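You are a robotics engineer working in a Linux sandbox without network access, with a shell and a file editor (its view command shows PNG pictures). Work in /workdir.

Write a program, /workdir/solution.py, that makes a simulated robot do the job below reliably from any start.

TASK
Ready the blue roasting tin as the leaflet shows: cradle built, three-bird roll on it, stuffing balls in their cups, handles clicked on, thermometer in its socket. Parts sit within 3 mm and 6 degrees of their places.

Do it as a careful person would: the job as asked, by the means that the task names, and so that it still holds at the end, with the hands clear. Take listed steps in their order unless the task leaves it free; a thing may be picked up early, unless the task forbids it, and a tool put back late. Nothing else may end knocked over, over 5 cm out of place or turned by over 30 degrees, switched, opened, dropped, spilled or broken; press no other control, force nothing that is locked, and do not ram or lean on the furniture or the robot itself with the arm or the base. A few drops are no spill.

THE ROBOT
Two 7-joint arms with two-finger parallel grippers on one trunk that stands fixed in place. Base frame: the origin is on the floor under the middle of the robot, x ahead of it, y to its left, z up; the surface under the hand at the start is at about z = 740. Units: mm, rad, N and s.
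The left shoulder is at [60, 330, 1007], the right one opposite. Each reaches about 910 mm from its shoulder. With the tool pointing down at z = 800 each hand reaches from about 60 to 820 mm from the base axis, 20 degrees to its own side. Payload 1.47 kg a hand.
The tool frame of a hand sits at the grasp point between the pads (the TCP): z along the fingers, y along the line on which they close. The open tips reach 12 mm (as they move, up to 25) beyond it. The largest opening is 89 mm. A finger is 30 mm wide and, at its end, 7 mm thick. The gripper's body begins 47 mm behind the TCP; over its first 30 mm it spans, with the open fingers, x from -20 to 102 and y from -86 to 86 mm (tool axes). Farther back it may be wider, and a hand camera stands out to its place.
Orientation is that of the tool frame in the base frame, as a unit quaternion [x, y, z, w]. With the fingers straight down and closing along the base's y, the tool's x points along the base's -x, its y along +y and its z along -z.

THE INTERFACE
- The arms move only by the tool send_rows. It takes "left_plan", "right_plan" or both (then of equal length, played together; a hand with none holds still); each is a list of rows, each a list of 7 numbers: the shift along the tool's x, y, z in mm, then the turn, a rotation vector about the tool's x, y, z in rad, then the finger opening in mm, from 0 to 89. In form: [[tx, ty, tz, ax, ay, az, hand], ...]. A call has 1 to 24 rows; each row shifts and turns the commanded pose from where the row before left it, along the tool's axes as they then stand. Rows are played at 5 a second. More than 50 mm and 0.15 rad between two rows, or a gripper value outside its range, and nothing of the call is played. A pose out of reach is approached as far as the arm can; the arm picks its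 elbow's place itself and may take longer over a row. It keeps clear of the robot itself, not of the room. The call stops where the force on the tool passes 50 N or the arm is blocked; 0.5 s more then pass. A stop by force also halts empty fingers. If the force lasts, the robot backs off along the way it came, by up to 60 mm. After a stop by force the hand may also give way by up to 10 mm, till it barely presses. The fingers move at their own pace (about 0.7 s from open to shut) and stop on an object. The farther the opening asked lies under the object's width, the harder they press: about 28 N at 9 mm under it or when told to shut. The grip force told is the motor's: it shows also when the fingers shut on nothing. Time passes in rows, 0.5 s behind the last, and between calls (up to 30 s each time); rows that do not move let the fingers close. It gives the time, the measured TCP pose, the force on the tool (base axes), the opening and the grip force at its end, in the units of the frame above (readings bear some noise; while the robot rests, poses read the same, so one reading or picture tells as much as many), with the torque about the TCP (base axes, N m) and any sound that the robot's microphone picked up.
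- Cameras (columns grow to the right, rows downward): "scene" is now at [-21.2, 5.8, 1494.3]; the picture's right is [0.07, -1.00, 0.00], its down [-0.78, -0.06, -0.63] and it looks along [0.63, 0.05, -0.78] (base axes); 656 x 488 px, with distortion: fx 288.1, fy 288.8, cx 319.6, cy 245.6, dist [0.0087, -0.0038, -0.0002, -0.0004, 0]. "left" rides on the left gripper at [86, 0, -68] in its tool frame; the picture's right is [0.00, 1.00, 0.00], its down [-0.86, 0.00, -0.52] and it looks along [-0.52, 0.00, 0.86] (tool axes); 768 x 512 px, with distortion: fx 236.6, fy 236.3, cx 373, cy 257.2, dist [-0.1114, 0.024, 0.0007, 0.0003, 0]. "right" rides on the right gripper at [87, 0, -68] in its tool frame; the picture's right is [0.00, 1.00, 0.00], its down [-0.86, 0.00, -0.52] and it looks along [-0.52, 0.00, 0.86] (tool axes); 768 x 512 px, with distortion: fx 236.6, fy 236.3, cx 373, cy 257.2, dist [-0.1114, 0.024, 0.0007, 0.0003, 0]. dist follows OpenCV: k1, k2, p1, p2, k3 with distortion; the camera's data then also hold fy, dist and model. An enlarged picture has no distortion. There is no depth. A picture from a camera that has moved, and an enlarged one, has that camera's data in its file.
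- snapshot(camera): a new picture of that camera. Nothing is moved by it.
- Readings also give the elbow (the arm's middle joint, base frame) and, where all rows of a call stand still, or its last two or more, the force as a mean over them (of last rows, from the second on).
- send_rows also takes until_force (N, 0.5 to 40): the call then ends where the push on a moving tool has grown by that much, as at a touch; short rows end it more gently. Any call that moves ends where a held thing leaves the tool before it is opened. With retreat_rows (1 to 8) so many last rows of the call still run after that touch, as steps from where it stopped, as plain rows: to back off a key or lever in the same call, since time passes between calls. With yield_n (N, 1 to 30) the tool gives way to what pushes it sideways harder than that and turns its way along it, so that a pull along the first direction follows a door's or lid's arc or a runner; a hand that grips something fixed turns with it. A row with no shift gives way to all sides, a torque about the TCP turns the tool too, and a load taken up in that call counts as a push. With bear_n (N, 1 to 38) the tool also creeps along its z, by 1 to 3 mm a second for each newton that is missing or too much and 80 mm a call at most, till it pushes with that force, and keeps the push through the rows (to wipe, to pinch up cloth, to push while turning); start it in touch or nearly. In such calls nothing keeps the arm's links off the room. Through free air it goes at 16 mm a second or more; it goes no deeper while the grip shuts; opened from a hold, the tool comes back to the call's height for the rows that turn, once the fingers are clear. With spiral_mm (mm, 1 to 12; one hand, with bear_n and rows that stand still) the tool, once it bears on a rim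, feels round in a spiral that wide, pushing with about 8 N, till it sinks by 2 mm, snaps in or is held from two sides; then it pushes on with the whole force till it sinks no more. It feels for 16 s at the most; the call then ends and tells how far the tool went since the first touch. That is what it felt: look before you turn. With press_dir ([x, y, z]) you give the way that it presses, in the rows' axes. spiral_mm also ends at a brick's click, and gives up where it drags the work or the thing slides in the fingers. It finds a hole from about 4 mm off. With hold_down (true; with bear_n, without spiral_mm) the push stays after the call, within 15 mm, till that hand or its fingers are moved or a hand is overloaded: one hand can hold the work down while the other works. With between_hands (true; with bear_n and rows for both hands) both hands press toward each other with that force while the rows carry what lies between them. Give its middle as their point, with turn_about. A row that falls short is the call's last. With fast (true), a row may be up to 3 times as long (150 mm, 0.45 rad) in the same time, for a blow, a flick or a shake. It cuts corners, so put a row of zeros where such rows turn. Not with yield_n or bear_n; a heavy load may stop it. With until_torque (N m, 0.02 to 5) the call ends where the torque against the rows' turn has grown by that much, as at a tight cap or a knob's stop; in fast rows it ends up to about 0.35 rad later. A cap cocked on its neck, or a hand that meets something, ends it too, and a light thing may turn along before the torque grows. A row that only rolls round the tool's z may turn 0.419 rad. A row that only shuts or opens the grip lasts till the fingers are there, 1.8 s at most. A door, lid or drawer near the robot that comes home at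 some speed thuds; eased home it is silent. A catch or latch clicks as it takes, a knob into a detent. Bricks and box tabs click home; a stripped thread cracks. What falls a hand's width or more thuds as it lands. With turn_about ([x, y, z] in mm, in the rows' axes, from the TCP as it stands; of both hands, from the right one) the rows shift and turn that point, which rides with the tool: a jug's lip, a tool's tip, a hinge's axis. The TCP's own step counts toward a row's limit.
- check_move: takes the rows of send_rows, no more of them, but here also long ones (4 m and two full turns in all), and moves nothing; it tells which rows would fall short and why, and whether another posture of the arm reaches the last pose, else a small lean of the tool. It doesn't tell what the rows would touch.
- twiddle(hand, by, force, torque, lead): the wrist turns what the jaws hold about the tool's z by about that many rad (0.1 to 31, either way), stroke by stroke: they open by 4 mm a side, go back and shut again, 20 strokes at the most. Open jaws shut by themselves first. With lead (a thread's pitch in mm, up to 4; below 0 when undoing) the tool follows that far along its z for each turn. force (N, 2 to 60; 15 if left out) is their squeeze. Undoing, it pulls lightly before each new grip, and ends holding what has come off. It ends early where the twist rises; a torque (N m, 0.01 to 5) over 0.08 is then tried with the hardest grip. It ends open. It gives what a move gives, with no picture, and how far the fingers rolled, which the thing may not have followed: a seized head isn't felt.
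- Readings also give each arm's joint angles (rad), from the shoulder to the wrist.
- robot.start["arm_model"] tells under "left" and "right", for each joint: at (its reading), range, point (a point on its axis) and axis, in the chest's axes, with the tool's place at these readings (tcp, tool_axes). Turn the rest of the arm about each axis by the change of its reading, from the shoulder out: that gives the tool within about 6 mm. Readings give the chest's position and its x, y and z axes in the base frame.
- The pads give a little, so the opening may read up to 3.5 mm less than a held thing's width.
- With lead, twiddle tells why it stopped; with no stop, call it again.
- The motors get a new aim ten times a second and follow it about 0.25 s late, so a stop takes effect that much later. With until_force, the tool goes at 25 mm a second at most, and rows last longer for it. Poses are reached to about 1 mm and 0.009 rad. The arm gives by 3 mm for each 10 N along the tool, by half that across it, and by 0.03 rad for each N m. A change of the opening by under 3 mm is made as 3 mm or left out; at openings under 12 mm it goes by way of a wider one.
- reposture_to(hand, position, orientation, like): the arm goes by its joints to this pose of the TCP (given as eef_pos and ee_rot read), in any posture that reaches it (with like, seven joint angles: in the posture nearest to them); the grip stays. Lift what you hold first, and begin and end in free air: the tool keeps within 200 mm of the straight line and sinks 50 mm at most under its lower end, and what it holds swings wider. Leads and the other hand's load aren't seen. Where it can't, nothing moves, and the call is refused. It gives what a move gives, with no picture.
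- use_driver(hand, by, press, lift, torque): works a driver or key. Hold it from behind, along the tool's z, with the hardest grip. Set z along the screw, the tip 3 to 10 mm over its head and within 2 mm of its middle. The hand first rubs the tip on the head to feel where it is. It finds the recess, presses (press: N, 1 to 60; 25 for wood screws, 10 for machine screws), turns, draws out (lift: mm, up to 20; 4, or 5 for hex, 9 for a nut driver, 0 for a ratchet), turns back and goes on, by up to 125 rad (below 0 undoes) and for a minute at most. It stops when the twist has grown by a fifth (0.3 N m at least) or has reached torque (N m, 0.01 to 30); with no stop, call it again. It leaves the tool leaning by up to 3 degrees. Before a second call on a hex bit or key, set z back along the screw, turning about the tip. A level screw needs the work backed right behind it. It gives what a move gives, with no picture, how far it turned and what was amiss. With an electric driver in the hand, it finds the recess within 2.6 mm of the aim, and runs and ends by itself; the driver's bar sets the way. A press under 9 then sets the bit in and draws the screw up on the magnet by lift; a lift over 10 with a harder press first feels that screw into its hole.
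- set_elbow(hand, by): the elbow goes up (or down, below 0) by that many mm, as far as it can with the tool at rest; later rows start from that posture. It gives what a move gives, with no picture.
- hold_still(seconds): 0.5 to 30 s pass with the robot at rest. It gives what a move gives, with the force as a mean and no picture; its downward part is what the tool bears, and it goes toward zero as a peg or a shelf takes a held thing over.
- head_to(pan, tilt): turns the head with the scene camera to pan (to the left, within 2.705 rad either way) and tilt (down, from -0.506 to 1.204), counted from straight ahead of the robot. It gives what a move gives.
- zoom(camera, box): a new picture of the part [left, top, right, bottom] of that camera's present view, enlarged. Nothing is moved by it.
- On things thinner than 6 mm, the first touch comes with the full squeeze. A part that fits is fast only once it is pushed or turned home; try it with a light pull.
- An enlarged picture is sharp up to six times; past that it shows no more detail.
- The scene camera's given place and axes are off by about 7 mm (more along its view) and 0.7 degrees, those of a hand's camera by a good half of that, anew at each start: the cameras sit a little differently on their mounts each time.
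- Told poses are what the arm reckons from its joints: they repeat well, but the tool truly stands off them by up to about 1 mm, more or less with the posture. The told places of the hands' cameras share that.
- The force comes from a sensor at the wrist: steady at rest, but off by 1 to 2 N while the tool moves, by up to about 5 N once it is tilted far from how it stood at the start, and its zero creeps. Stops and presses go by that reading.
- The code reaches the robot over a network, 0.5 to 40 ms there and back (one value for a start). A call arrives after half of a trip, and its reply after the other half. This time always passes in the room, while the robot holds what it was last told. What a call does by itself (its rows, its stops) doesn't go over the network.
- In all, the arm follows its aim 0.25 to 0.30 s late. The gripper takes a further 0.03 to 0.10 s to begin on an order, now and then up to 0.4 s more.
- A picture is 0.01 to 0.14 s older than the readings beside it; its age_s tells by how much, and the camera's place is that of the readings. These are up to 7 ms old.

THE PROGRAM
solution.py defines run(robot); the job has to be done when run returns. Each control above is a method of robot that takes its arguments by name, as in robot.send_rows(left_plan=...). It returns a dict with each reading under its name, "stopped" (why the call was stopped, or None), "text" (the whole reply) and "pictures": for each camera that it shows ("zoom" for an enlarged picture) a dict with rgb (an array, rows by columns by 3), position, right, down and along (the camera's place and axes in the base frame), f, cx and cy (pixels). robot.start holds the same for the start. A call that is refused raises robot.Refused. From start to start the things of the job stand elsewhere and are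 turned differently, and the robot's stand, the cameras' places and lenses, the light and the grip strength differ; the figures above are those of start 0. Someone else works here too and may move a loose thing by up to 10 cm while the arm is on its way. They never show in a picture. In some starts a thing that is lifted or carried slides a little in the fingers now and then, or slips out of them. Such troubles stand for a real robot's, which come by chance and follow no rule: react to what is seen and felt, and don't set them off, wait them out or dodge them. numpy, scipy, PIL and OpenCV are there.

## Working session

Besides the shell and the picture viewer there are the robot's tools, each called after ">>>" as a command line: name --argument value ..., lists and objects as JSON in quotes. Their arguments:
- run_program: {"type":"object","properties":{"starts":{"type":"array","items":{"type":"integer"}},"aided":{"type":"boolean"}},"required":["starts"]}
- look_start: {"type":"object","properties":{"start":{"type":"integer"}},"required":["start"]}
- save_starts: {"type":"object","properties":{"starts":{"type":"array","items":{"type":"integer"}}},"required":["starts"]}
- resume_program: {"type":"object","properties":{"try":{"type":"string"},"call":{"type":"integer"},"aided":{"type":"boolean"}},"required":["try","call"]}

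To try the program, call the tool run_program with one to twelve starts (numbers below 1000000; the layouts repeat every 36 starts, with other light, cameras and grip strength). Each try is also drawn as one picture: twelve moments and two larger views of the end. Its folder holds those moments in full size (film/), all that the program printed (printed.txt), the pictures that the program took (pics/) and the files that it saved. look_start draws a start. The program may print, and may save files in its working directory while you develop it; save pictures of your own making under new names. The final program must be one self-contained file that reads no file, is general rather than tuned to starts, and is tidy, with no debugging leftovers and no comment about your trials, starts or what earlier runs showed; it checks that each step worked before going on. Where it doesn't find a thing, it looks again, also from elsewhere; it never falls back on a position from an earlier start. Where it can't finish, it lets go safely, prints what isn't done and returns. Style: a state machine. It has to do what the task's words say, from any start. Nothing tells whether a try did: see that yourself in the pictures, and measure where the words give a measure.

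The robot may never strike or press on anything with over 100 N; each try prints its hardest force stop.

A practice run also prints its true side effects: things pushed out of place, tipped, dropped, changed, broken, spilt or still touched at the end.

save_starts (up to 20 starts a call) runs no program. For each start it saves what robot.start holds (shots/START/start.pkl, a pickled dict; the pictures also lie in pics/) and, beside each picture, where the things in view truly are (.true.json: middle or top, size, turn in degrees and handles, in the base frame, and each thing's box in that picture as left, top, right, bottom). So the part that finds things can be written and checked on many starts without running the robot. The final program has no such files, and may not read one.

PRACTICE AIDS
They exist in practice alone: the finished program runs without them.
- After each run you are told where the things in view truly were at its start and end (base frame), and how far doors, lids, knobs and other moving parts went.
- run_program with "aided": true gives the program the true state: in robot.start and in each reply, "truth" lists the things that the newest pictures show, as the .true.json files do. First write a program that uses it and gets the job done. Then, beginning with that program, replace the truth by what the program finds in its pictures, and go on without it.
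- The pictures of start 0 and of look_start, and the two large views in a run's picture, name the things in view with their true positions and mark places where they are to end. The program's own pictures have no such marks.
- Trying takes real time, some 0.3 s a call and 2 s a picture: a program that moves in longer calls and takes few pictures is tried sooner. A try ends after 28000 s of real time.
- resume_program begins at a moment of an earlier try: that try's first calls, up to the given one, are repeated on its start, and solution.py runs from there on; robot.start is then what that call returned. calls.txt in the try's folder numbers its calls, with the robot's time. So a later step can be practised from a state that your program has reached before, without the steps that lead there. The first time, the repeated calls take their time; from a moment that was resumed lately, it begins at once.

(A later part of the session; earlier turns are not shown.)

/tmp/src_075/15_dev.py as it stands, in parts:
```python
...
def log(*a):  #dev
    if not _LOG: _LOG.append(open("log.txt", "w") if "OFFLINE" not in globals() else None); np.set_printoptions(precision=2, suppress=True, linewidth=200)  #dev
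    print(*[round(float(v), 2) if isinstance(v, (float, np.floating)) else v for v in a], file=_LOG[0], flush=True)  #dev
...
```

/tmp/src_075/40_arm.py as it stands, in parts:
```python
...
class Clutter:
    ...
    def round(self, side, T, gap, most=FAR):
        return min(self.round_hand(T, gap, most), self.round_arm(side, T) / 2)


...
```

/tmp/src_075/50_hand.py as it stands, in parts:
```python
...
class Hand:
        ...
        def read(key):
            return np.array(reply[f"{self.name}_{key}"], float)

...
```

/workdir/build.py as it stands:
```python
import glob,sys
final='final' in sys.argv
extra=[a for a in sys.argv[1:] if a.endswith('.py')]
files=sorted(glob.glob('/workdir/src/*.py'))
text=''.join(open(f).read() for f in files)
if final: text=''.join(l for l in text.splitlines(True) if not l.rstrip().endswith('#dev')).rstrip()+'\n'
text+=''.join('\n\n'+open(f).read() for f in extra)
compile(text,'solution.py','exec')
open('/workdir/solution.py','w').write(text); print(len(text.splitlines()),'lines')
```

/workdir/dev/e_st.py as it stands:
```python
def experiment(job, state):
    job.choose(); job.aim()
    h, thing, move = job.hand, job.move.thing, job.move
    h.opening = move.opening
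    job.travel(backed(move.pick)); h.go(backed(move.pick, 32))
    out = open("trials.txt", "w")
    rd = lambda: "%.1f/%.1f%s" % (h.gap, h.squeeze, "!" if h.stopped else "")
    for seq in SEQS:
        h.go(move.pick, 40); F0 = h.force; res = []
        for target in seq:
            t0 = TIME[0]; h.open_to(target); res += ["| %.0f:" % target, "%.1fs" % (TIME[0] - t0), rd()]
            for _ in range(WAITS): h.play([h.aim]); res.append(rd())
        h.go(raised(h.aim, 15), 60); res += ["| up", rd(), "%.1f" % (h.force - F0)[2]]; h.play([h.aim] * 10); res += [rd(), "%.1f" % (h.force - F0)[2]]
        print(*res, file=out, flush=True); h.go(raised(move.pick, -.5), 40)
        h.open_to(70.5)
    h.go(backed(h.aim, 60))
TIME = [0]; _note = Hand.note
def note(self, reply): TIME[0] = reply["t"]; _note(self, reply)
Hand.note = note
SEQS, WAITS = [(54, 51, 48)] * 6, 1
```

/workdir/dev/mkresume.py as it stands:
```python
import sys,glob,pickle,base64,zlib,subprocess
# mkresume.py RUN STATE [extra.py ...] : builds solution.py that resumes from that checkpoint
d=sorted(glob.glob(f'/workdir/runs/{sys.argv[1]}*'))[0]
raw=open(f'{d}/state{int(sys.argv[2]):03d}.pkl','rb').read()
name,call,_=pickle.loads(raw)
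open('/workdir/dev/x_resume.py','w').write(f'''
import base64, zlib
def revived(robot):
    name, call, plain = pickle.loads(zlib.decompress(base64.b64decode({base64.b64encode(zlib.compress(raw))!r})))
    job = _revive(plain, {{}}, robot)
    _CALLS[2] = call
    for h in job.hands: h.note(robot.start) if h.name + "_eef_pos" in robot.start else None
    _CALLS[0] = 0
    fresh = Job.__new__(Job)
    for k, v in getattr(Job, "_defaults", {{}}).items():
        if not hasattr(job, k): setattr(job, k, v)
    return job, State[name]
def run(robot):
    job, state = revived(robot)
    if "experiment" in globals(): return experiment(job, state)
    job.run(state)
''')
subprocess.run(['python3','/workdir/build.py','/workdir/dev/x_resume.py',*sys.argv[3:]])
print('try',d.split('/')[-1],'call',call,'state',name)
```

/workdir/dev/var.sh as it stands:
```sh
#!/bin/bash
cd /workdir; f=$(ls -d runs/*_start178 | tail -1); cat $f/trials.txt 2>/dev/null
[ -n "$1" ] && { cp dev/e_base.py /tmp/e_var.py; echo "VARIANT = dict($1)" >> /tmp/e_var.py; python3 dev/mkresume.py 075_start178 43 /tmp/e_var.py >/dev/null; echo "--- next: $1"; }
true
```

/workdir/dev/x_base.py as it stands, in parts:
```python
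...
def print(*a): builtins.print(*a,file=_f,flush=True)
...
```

>>> resume_program --try "075_start178" --call 317

```text
start 178: the program ran to its end; ended at 568 s after 19 calls; force stops 0; side effects: roast roll broken; picture: runs/096_start178/film.png
truly, at the start (base frame, mm): blue roasting tin middle [516.0, 86.0, 758.0], turned 4.0 degrees; cradle frame middle [474.0, 315.0, 791.0], turned -97.0 degrees; cradle frame middle [468.0, 268.0, 791.0], turned -97.0 degrees; cradle rod middle [652.0, 427.0, 759.0], turned -93.0 degrees; cradle rod middle [684.0, 426.0, 759.0], turned -93.0 degrees; cradle rod middle [716.0, 424.0, 759.0], turned -93.0 degrees; cradle rod middle [747.0, 423.0, 759.0], turned -93.0 degrees; cradle rod middle [779.0, 421.0, 759.0], turned -93.0 degrees; three-bird roll middle [679.0, -190.0, 772.0], turned -90.0 degrees; stuffing ball middle [407.0, -133.0, 755.0], turned 46.0 degrees; stuffing ball middle [419.0, -244.0, 755.0], turned -66.0 degrees; stuffing ball middle [715.0, 186.0, 755.0], turned -132.0 degrees; stuffing ball middle [597.0, -235.0, 759.0], turned 19.0 degrees; stuffing ball middle [850.0, -158.0, 755.0], turned 98.0 degrees; stuffing ball middle [713.0, 60.0, 755.0], turned -75.0 degrees; stuffing ball middle [827.0, -230.0, 755.0], turned -82.0 degrees
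truly, at the end (base frame, mm): blue roasting tin middle [516.0, 86.0, 758.0], turned 4.0 degrees; cradle frame middle [422.0, 80.0, 787.0], turned -176.0 degrees; cradle frame middle [611.0, 93.0, 787.0], turned -176.0 degrees; cradle rod middle [515.0, 107.0, 780.0], turned -177.0 degrees; cradle rod middle [519.0, 45.0, 786.0], turned -176.0 degrees; cradle rod middle [517.0, 86.0, 770.0], turned -176.0 degrees; cradle rod middle [518.0, 65.0, 780.0], turned -176.0 degrees; cradle rod middle [513.0, 128.0, 786.0], turned -176.0 degrees; three-bird roll middle [681.0, -189.0, 772.0], turned -90.0 degrees; stuffing ball middle [407.0, -133.0, 755.0], turned 46.0 degrees; stuffing ball middle [419.0, -244.0, 755.0], turned -66.0 degrees; stuffing ball middle [715.0, 186.0, 755.0], turned -132.0 degrees; stuffing ball middle [597.0, -235.0, 759.0], turned 19.0 degrees; stuffing ball middle [850.0, -158.0, 755.0], turned 98.0 degrees; stuffing ball middle [713.0, 60.0, 755.0], turned -75.0 degrees; stuffing ball middle [827.0, -230.0, 755.0], turned -82.0 degrees
```

```bash
/workdir/dev/var.sh
```

```text
dt1.0 44.6/9.2 48.2/8.3! 46.1/3.7! up 45.7/1.7 -3.9 EVENT
```

```bash
cd /workdir && sed -i 's/^SEQS, WAITS = .*/SEQS, WAITS = [(56, 53, 50)] * 6, 1/' dev/e_st.py && python3 dev/mkresume.py 075_start178 43 dev/e_st.py
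```

```text
2591 lines
try 075_start178 call 317 state CHOOSE
```

>>> resume_program --try "075_start178" --call 317

```text
start 178: the program ran to its end; ended at 645 s after 77 calls; force stops 0; side effects: none; picture: runs/097_start178/film.png
truly, at the start (base frame, mm): blue roasting tin middle [516.0, 86.0, 758.0], turned 4.0 degrees; cradle frame middle [474.0, 315.0, 791.0], turned -97.0 degrees; cradle frame middle [468.0, 268.0, 791.0], turned -97.0 degrees; cradle rod middle [652.0, 427.0, 759.0], turned -93.0 degrees; cradle rod middle [684.0, 426.0, 759.0], turned -93.0 degrees; cradle rod middle [716.0, 424.0, 759.0], turned -93.0 degrees; cradle rod middle [747.0, 423.0, 759.0], turned -93.0 degrees; cradle rod middle [779.0, 421.0, 759.0], turned -93.0 degrees; three-bird roll middle [679.0, -190.0, 772.0], turned -90.0 degrees; stuffing ball middle [407.0, -133.0, 755.0], turned 46.0 degrees; stuffing ball middle [419.0, -244.0, 755.0], turned -66.0 degrees; stuffing ball middle [715.0, 186.0, 755.0], turned -132.0 degrees; stuffing ball middle [597.0, -235.0, 759.0], turned 19.0 degrees; stuffing ball middle [850.0, -158.0, 755.0], turned 98.0 degrees; stuffing ball middle [713.0, 60.0, 755.0], turned -75.0 degrees; stuffing ball middle [827.0, -230.0, 755.0], turned -82.0 degrees
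truly, at the end (base frame, mm): blue roasting tin middle [516.0, 86.0, 758.0], turned 4.0 degrees; cradle frame middle [422.0, 80.0, 787.0], turned -176.0 degrees; cradle frame middle [611.0, 93.0, 787.0], turned -176.0 degrees; cradle rod middle [515.0, 107.0, 780.0], turned -177.0 degrees; cradle rod middle [519.0, 45.0, 786.0], turned -176.0 degrees; cradle rod middle [517.0, 86.0, 770.0], turned -176.0 degrees; cradle rod middle [518.0, 65.0, 780.0], turned -176.0 degrees; cradle rod middle [513.0, 128.0, 786.0], turned -176.0 degrees; three-bird roll middle [679.0, -189.0, 772.0], turned -90.0 degrees; stuffing ball middle [407.0, -133.0, 755.0], turned 46.0 degrees; stuffing ball middle [419.0, -244.0, 755.0], turned -66.0 degrees; stuffing ball middle [715.0, 186.0, 755.0], turned -132.0 degrees; stuffing ball middle [597.0, -235.0, 759.0], turned 19.0 degrees; stuffing ball middle [850.0, -158.0, 755.0], turned 98.0 degrees; stuffing ball middle [713.0, 60.0, 755.0], turned -75.0 degrees; stuffing ball middle [827.0, -230.0, 755.0], turned -82.0 degrees
```

```bash
/workdir/dev/var.sh
```

```text
| 56: 1.0s 56.9/1.9 56.9/2.0 | 53: 1.4s 54.0/1.9! 53.6/1.8 | 50: 1.4s 51.1/2.5! 50.8/2.2 | up 50.4/2.4 -3.3 50.4/1.4 -1.1
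| 56: 1.0s 56.5/1.4 56.5/1.0 | 53: 0.8s 53.6/2.6 53.3/2.2 | 50: 1.3s 51.5/2.7! 51.8/6.4! | up 50.4/2.6! -4.0 50.4/1.7 -1.7
| 56: 1.0s 56.2/0.1 56.2/0.1 | 53: 1.5s 52.9/0.3! 53.6/2.2 | 50: 1.0s 49.0/3.4 49.0/3.4 | up 48.2/2.5! -4.5 49.0/2.8 -4.2
| 56: 1.0s 56.2/1.6 56.2/1.2 | 53: 1.5s 53.3/0.7! 53.6/1.9 | 50: 1.7s 50.8/1.6! 50.8/2.0 | up 50.8/2.1 -2.7 50.8/1.5 -1.1
| 56: 1.0s 56.5/0.9 56.5/1.5 | 53: 0.9s 53.6/0.4 53.6/0.5 | 50: 1.4s 50.8/2.2! 50.8/1.8 | up 50.8/2.2 -2.1 50.4/0.7 -1.5
| 56: 1.0s 56.5/1.5 56.5/0.9 | 53: 0.9s 53.6/1.1 53.6/0.7 | 50: 1.0s 49.0/3.3 48.2/2.8 | up 48.2/2.4! -4.1 50.4/3.3 1.7
```

```bash
cd /workdir && cat > dev/rollev2.py <<'EOF'
import glob,re,sys,numpy as np
rows=[]
for f in sorted(sum((glob.glob(f'/workdir/runs/{a}_*/log.txt') for a in sys.argv[1:]),[])):
    L=open(f).read().split('\n'); kind=None; st=None; S={}; ev=0; first=None; t0=None; shut=[]; bt=[]
    for l in L:
        m=re.match(r'move (\w+) (\w+) ',l)
        if m: kind=m.group(2)
        if l.startswith('== '): st=l[3:]; got=False
        m=re.match(r' +([lr]) t (\S+) .*gap (\S+) (\S+) q \[.*?\](.*)',l)
        if not m: continue
        side,t,g,F=m.group(1),float(m.group(2)),float(m.group(3)),float(m.group(4))
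        if st=='CARRY' and F>1: S.setdefault(kind,[]).append((g,F))
        if g<0.5 and F>5: shut.append(F)
        if kind=='roll' and st in('GRASP',):
            if 'left the tool' in m.group(5): ev+=1
            if g<56 and first is None: first=(side,g,F,round(t-t0,1))
        t0=t
    if first and 'rod' in S and 'ball' in S:
        md=lambda k: '%.1f/%.1f'%tuple(np.mean(S[k],0)) if k in S else '-'
        rows.append((np.mean(shut) if shut else 0,'%s sh %.1f rod %s fr %s ball %s th %s | %s %.1f %.1fs %s'%(f.split('/')[3].replace('_start','s'),np.mean(shut) if shut else 0,md('rod'),md('frame'),md('ball'),md('thermometer'),first[0],first[1],first[3],'EV%d'%ev if ev else '')))
for _,r in sorted(rows)[-44:]: print(r)
EOF
python3 dev/rollev2.py 040 042 053 060 064 073 075
```

```text
075s155 sh 21.4 rod 6.7/26.7 fr 6.0/27.1 ball 30.0/3.4 th 38.6/22.1 | r 46.8 1.5s 
040s11 sh 21.4 rod 6.8/26.6 fr 6.1/26.9 ball 30.2/3.5 th 38.6/23.0 | r 47.1 1.2s 
064s70 sh 21.8 rod 6.2/27.0 fr 6.1/27.7 ball 29.5/3.7 th 38.7/23.6 | r 47.2 0.9s 
064s40 sh 22.0 rod 6.3/27.7 fr 5.9/27.9 ball 30.6/5.2 th 38.4/22.9 | r 46.0 1.5s 
075s167 sh 22.0 rod 6.6/27.8 fr 6.1/27.3 ball 30.4/4.2 th 38.4/23.6 | r 46.2 1.5s 
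064s37 sh 22.0 rod 6.4/27.7 fr 5.9/27.7 ball 30.1/4.6 th 32.5/24.0 | l 46.8 1.9s 
064s64 sh 22.0 rod 6.6/27.6 fr 6.1/27.6 ball 30.0/3.5 th 38.3/24.1 | r 47.3 0.9s 
073s141 sh 22.1 rod 6.5/27.8 fr 6.1/27.6 ball 30.1/3.9 th 26.2/24.7 | r 46.4 1.7s 
064s36 sh 22.1 rod 6.9/27.7 fr 6.0/27.6 ball 30.1/3.2 th 23.8/24.7 | r 47.1 1.1s 
073s136 sh 22.1 rod 6.6/27.7 fr 6.0/27.9 ball 30.0/3.7 th 38.4/23.5 | r 47.2 0.9s 
073s108 sh 22.1 rod 6.7/27.6 fr 6.1/27.6 ball 29.9/4.1 th 26.2/24.8 | r 46.4 1.8s 
073s131 sh 22.1 rod 6.7/27.6 fr 5.9/27.7 ball 30.3/3.9 th - | r 47.2 0.9s 
053s25 sh 22.2 rod 6.6/27.8 fr 5.9/27.6 ball 30.3/3.8 th 38.9/23.3 | r 47.2 0.9s 
075s163 sh 22.2 rod 6.5/27.8 fr 5.9/27.7 ball 29.9/3.2 th 28.9/23.9 | l 47.7 1.2s 
060s29 sh 22.2 rod 6.6/27.8 fr 6.0/27.6 ball 30.1/4.1 th 16.6/26.3 | r 47.3 0.9s 
073s112 sh 22.2 rod 6.5/27.6 fr 6.1/27.5 ball 30.4/4.7 th 26.2/24.8 | r 47.1 0.9s 
040s16 sh 22.2 rod 6.2/26.9 fr 5.9/27.7 ball 29.4/3.5 th 30.2/24.4 | l 47.1 1.6s 
064s59 sh 22.2 rod 6.6/27.6 fr 6.1/27.4 ball 30.4/3.9 th 38.9/23.5 | r 47.3 1.1s 
075s145 sh 22.2 rod 6.5/27.7 fr 6.0/27.5 ball 30.1/4.0 th 32.6/24.4 | l 46.8 1.7s 
064s56 sh 22.2 rod 6.3/27.7 fr 5.9/27.3 ball 30.2/4.2 th 38.6/23.1 | r 46.9 1.7s 
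060s28 sh 22.3 rod 6.8/27.7 fr 6.0/27.8 ball 30.0/3.8 th 38.6/24.4 | r 47.2 1.0s 
053s19 sh 22.3 rod 6.7/27.6 fr 6.0/27.8 ball 30.0/3.8 th 26.1/24.0 | l 47.5 1.6s 
040s2 sh 22.3 rod 6.6/27.8 fr 6.0/27.8 ball 30.1/4.3 th 24.5/25.0 | r 46.8 1.7s 
042s10 sh 22.3 rod 6.6/27.8 fr 6.1/27.3 ball 30.2/4.0 th 38.4/24.0 | r 47.2 0.9s 
073s121 sh 22.3 rod 6.3/27.8 fr 5.9/27.6 ball 30.5/3.9 th 38.8/23.4 | r 47.2 1.1s 
060s27 sh 22.3 rod 6.3/27.6 fr 6.1/27.9 ball 30.1/3.2 th 38.4/23.6 | l 47.7 1.2s 
042s3 sh 22.3 rod 6.7/27.6 fr 6.0/27.7 ball 30.2/3.6 th 38.5/24.1 | l 47.6 0.9s 
075s147 sh 22.3 rod 6.6/27.6 fr 5.9/27.5 ball 30.3/3.6 th 26.2/25.1 | l 47.6 0.9s 
060s30 sh 22.3 rod 6.7/27.7 fr 6.0/27.8 ball 30.1/3.5 th 38.4/23.5 | r 47.2 1.0s 
042s8 sh 22.3 rod 6.8/27.6 fr 6.0/27.8 ball 30.1/3.6 th 38.9/22.9 | r 47.1 1.2s 
040s0 sh 22.3 rod 6.7/27.6 fr 6.1/27.5 ball 30.0/3.7 th 26.2/24.1 | r 47.2 1.1s 
075s153 sh 22.3 rod 6.5/27.6 fr 6.1/27.9 ball 30.5/4.2 th 38.6/23.4 | r 47.3 1.2s 
060s32 sh 22.3 rod 6.6/27.7 fr 5.9/27.5 ball 30.4/3.7 th 38.8/24.6 | r 47.2 1.1s 
053s24 sh 22.4 rod 6.6/27.7 fr 7.2/27.2 ball 30.0/4.1 th 28.7/24.6 | l 46.9 1.7s 
042s13 sh 22.4 rod 6.6/27.7 fr 6.0/27.6 ball 30.4/4.4 th 38.8/23.6 | r 46.8 1.6s 
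073s114 sh 22.4 rod 6.6/27.7 fr 6.0/27.5 ball 30.2/3.5 th 26.4/24.0 | r 47.2 0.9s 
053s23 sh 22.4 rod 6.8/27.7 fr 5.9/27.8 ball 30.3/4.0 th 38.7/23.8 | r 47.3 1.0s 
040s17 sh 22.4 rod 6.6/27.7 fr 6.0/27.7 ball 30.3/3.7 th 38.9/24.0 | l 47.5 1.2s 
060s34 sh 22.4 rod 6.6/27.8 fr 5.9/27.8 ball 30.0/4.1 th 38.7/23.7 | r 47.4 1.1s 
073s110 sh 22.5 rod 6.4/27.5 fr 6.1/27.4 ball 30.1/4.0 th 23.0/24.1 | r 46.1 1.7s EV1
040s12 sh 22.5 rod 6.6/27.6 fr 6.0/27.7 ball 30.2/3.9 th 16.8/27.1 | r 47.2 1.0s 
064s49 sh 22.5 rod 6.4/27.6 fr 5.9/27.7 ball 30.5/4.5 th - | r 46.9 1.5s 
075s146 sh 22.6 rod 6.5/27.9 fr 6.1/28.0 ball 30.1/3.5 th - | r 46.7 1.2s 
042s6 sh 22.7 rod 6.6/27.7 fr 6.0/27.9 ball 30.0/3.5 th - | r 47.2 1.2s 
```

```bash
cd /workdir && cat > dev/rollseq.py <<'EOF'
import glob,re,sys
for r in sys.argv[1:]:
    kind=None; out=[]; t0=0
    for l in open(f'/workdir/runs/{r}/log.txt'):
        m=re.match(r'move (\w+) (\w+) ',l)
        if m: kind=m.group(2)
        if kind!='roll': continue
        if l.startswith('== '): st=l[3:].strip(); out.append('<'+st[:4]+'>')
        m=re.match(r' +([lr]) t (\S+) .*F \[(.*?)\].*gap (\S+) (\S+) q \[.*?\](.*)',l)
        if m:
            t=float(m.group(2))
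            if float(m.group(4))<56: out.append('%s/%s%s(%.1fs,%s)'%(m.group(4),m.group(5),'!'*('left the' in m.group(6)),t-t0,m.group(3).split()[2]))
            t0=t
    print(r,' '.join(out)[:750],'\n')
EOF
python3 dev/rollseq.py 060_start35 073_start110 064_start71 073_start142 042_start14
```

```text
060_start35 <AIM> <GRAS> 46.8/8.6(2.1s,3.2) 46.5/7.6(0.7s,3.4) <LIFT> 46.0/5.7(1.9s,-3.3) <CARR> 46.0/5.5(4.9s,-3.9) 46.0/5.4(4.2s,-4.2) <SEAT> 46.0/5.2(2.1s,-4.4) 46.0/5.4(1.0s,-4.4) 46.0/5.9!(3.2s,-3.7) <RELE> <CHEC> <RECO> <CHOO> <AIM> <GRAS> 46.8/4.6(1.1s,0.5) 46.8/4.6(0.8s,0.6) <LIFT> 46.5/4.1(1.9s,-4.6) <CARR> 46.5/4.2(1.3s,-4.4) <SEAT> 46.5/3.7(2.2s,-4.6) 46.5/4.9(1.0s,-4.4) 46.5/4.7(0.9s,-4.5) 46.5/4.4(1.0s,-4.6) 46.5/4.5(1.0s,-4.6) 46.8/4.1(4.1s,-3.1) <RELE> <CHEC> <RECO> <CHOO> <AIM> <GRAS> 46.8/5.6(0.9s,-0.2) 46.8/5.6(0.8s,0.) <LIFT> 46.5/4.9(1.9s,-4.9) <CARR> 46.5/5.0(4.8s,-4.9) 46.5/4.9(4.4s,-4.6) <CARR> 46.5/4.9(2.2s,-4.7) <SEAT> 46.5/5.2(2.6s,-4.7) 46.5/5.3(3.2s,-3.8) <RELE> <CHOO> <AIM> <GRAS> 45.2/8.8(0.9s,3.3) 46.0/2.6!(0.9s,-0.2) 46. 

073_start110 <AIM> 15.9/0.1(431.1s,-0.1) 15.9/0.2(1.8s,-0.5) <GRAS> 46.1/4.1(1.7s,2.2) 45.5/2.6(1.3s,1.5) 45.5/3.9!(0.5s,-0.1) 45.2/3.3(0.8s,0.2) 49.3/1.9(1.4s,-0.4) 43.2/5.9(1.0s,1.) 43.2/5.8(0.8s,0.8) <LIFT> 43.2/5.2(1.9s,-4.1) <CARR> 43.2/5.1(5.9s,-4.1) 43.2/5.4(0.8s,-3.9) <SEAT> 43.2/5.3(2.2s,-4.1) 43.2/5.7(1.0s,-4.) 43.2/5.3(1.0s,-4.) 43.2/5.9(1.0s,-4.) 43.2/5.8(1.0s,-3.9) 43.2/5.4(4.0s,-2.6) <RELE> <CHEC> <CHOO> 

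064_start71 <AIM> <GRAS> 46.4/7.4(1.5s,2.3) 46.4/7.5(0.8s,2.4) <LIFT> 44.9/0.1!(2.6s,0.2) 44.9/0.0(0.8s,0.1) <RECO> 44.9/0.0(2.5s,0.3) 44.9/0.1(0.8s,0.) <INSP> 44.9/0.1(2.5s,-0.2) 44.9/0.1(2.6s,0.1) 44.9/0.2(2.1s,-0.1) <CHOO> <SEAR> <CHOO> <CONF> <CHOO> <CONF> <CHOO> <AIM> <GRAS> 46.4/4.7(1.2s,1.3) 46.4/4.0(0.8s,0.8) 48.8/0.0(1.3s,-0.5) 44.9/5.0(1.9s,0.) 44.9/4.5(0.8s,-0.1) <LIFT> 44.9/5.5!(1.7s,-4.6) 44.9/5.4(2.6s,-2.6) <RELE> <CHOO> <AIM> <GRAS> 46.4/4.9(1.2s,0.3) 46.4/3.8(0.8s,-0.1) 48.8/12.2(1.3s,0.) 45.2/5.1(1.6s,-0.1) 45.2/5.2(0.7s,-0.2) <LIFT> 44.9/4.5(2.0s,-4.6) <CARR> 44.9/4.0(4.9s,-4.4) 44.9/4.0(4.0s,-3.9) <CARR> 44.9/3.8(1.7s,-4.) <SEAT> 44.9/3.3(2.1s,-4.3) 44.9/3.5(1.0s,-4.2) 44.9/3.5(1.0s,-4.2) 44.9/3.8(1.0s,-3.9) 44.9/3.9(1.0s,-4.1) 44.9/ 

073_start142 <AIM> 16.1/0.0(444.0s,0.5) 16.1/0.1(1.7s,0.4) <GRAS> 40.7/14.7(1.3s,3.1) 47.3/2.6!(0.6s,0.3) 44.9/3.1(0.7s,0.7) 44.9/3.3(0.7s,0.8) 49.3/2.2(1.3s,-0.2) 45.5/4.4!(1.3s,0.7) 43.6/3.8(0.7s,0.9) 43.6/3.0(0.8s,1.) 48.4/1.8(1.2s,0.7) 42.9/4.1(1.5s,0.8) 42.9/4.6(0.8s,0.8) <LIFT> 42.5/4.5(1.8s,-3.7) <CARR> 42.5/3.8(4.4s,-3.4) 42.5/3.8(3.9s,-3.7) <SEAT> 42.5/4.0(2.1s,-4.1) 42.5/3.8(0.9s,-3.9) 42.5/3.6(1.0s,-3.8) 42.5/4.0(0.9s,-3.9) 42.5/3.6(1.0s,-3.7) 42.5/4.0(3.9s,-3.) <RELE> <CHEC> <RECO> <CHOO> <AIM> 16.1/0.2(1.8s,0.5) <GRAS> <RECO> <CHOO> <SEAR> <CHOO> <RECO> <SURV> <CHOO> <SEAR> <CHOO> <CONF> <CHOO> <SEAR> <CHOO> <SEAR> <CHOO> <CONF> <CHOO> <CONF> <CHOO> <SEAR> <CHOO> <SEAR> <CHOO> <SEAR> <CHOO> <CONF> <CHOO> <SEAR> <CHOO> <CONF> <CHOO> <CONF> < 

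042_start14 <AIM> 15.9/0.1(489.4s,-0.2) 15.9/0.1(1.7s,0.) <GRAS> 45.9/2.8!(2.2s,0.1) 45.6/1.9(0.7s,0.) 49.2/1.8(1.4s,-0.4) 45.9/9.5!(1.4s,0.1) 45.6/8.2!(1.2s,0.) <LIFT> 43.5/3.4!(2.3s,-4.1) <RECO> 42.3/0.0(3.2s,0.4) <SURV> 42.3/0.0(3.9s,0.) 42.3/0.1(3.0s,0.1) 42.3/0.0(1.8s,0.3) <CARR> 42.3/0.1(3.3s,0.1) 42.3/0.1(3.2s,0.3) 42.3/0.1(3.2s,0.) <RECO> 42.3/0.1(2.7s,0.) <INSP> 42.3/0.1(2.6s,0.2) 42.3/0.1(2.6s,0.1) 42.3/0.1(2.6s,0.1) 42.3/0.1(1.8s,0.1) <CHOO> <SEAR> <CHOO> <SEAR> <CHOO> <RECO> <SURV> <CHOO> <AIM> <GRAS> 45.3/8.8(0.9s,2.4) 46.5/7.9!(0.9s,0.5) 46.5/6.0!(1.1s,0.5) <LIFT> 45.3/3.3!(2.7s,-4.) <RECO> 44.1/0.0(2.4s,0.) <SURV> 44.1/0.1(3.0s,0.) 44.1/0.0(3.0s,0.2) 44.1/0.1(2.5s,0.1) <CARR> 44.1/0.1(4.0s,0.) 44.1/0.0(4.0s,0.1) 44.1/0.1(3.2s,0.5) <RECO> 
```

```bash
cd /workdir && sed -i '/^PATIENCE = 5  #dev$/d' src/80_job.py && python3 build.py && rm -rf /tmp/src_098 && cp -r src /tmp/src_098
```

```text
2550 lines
```

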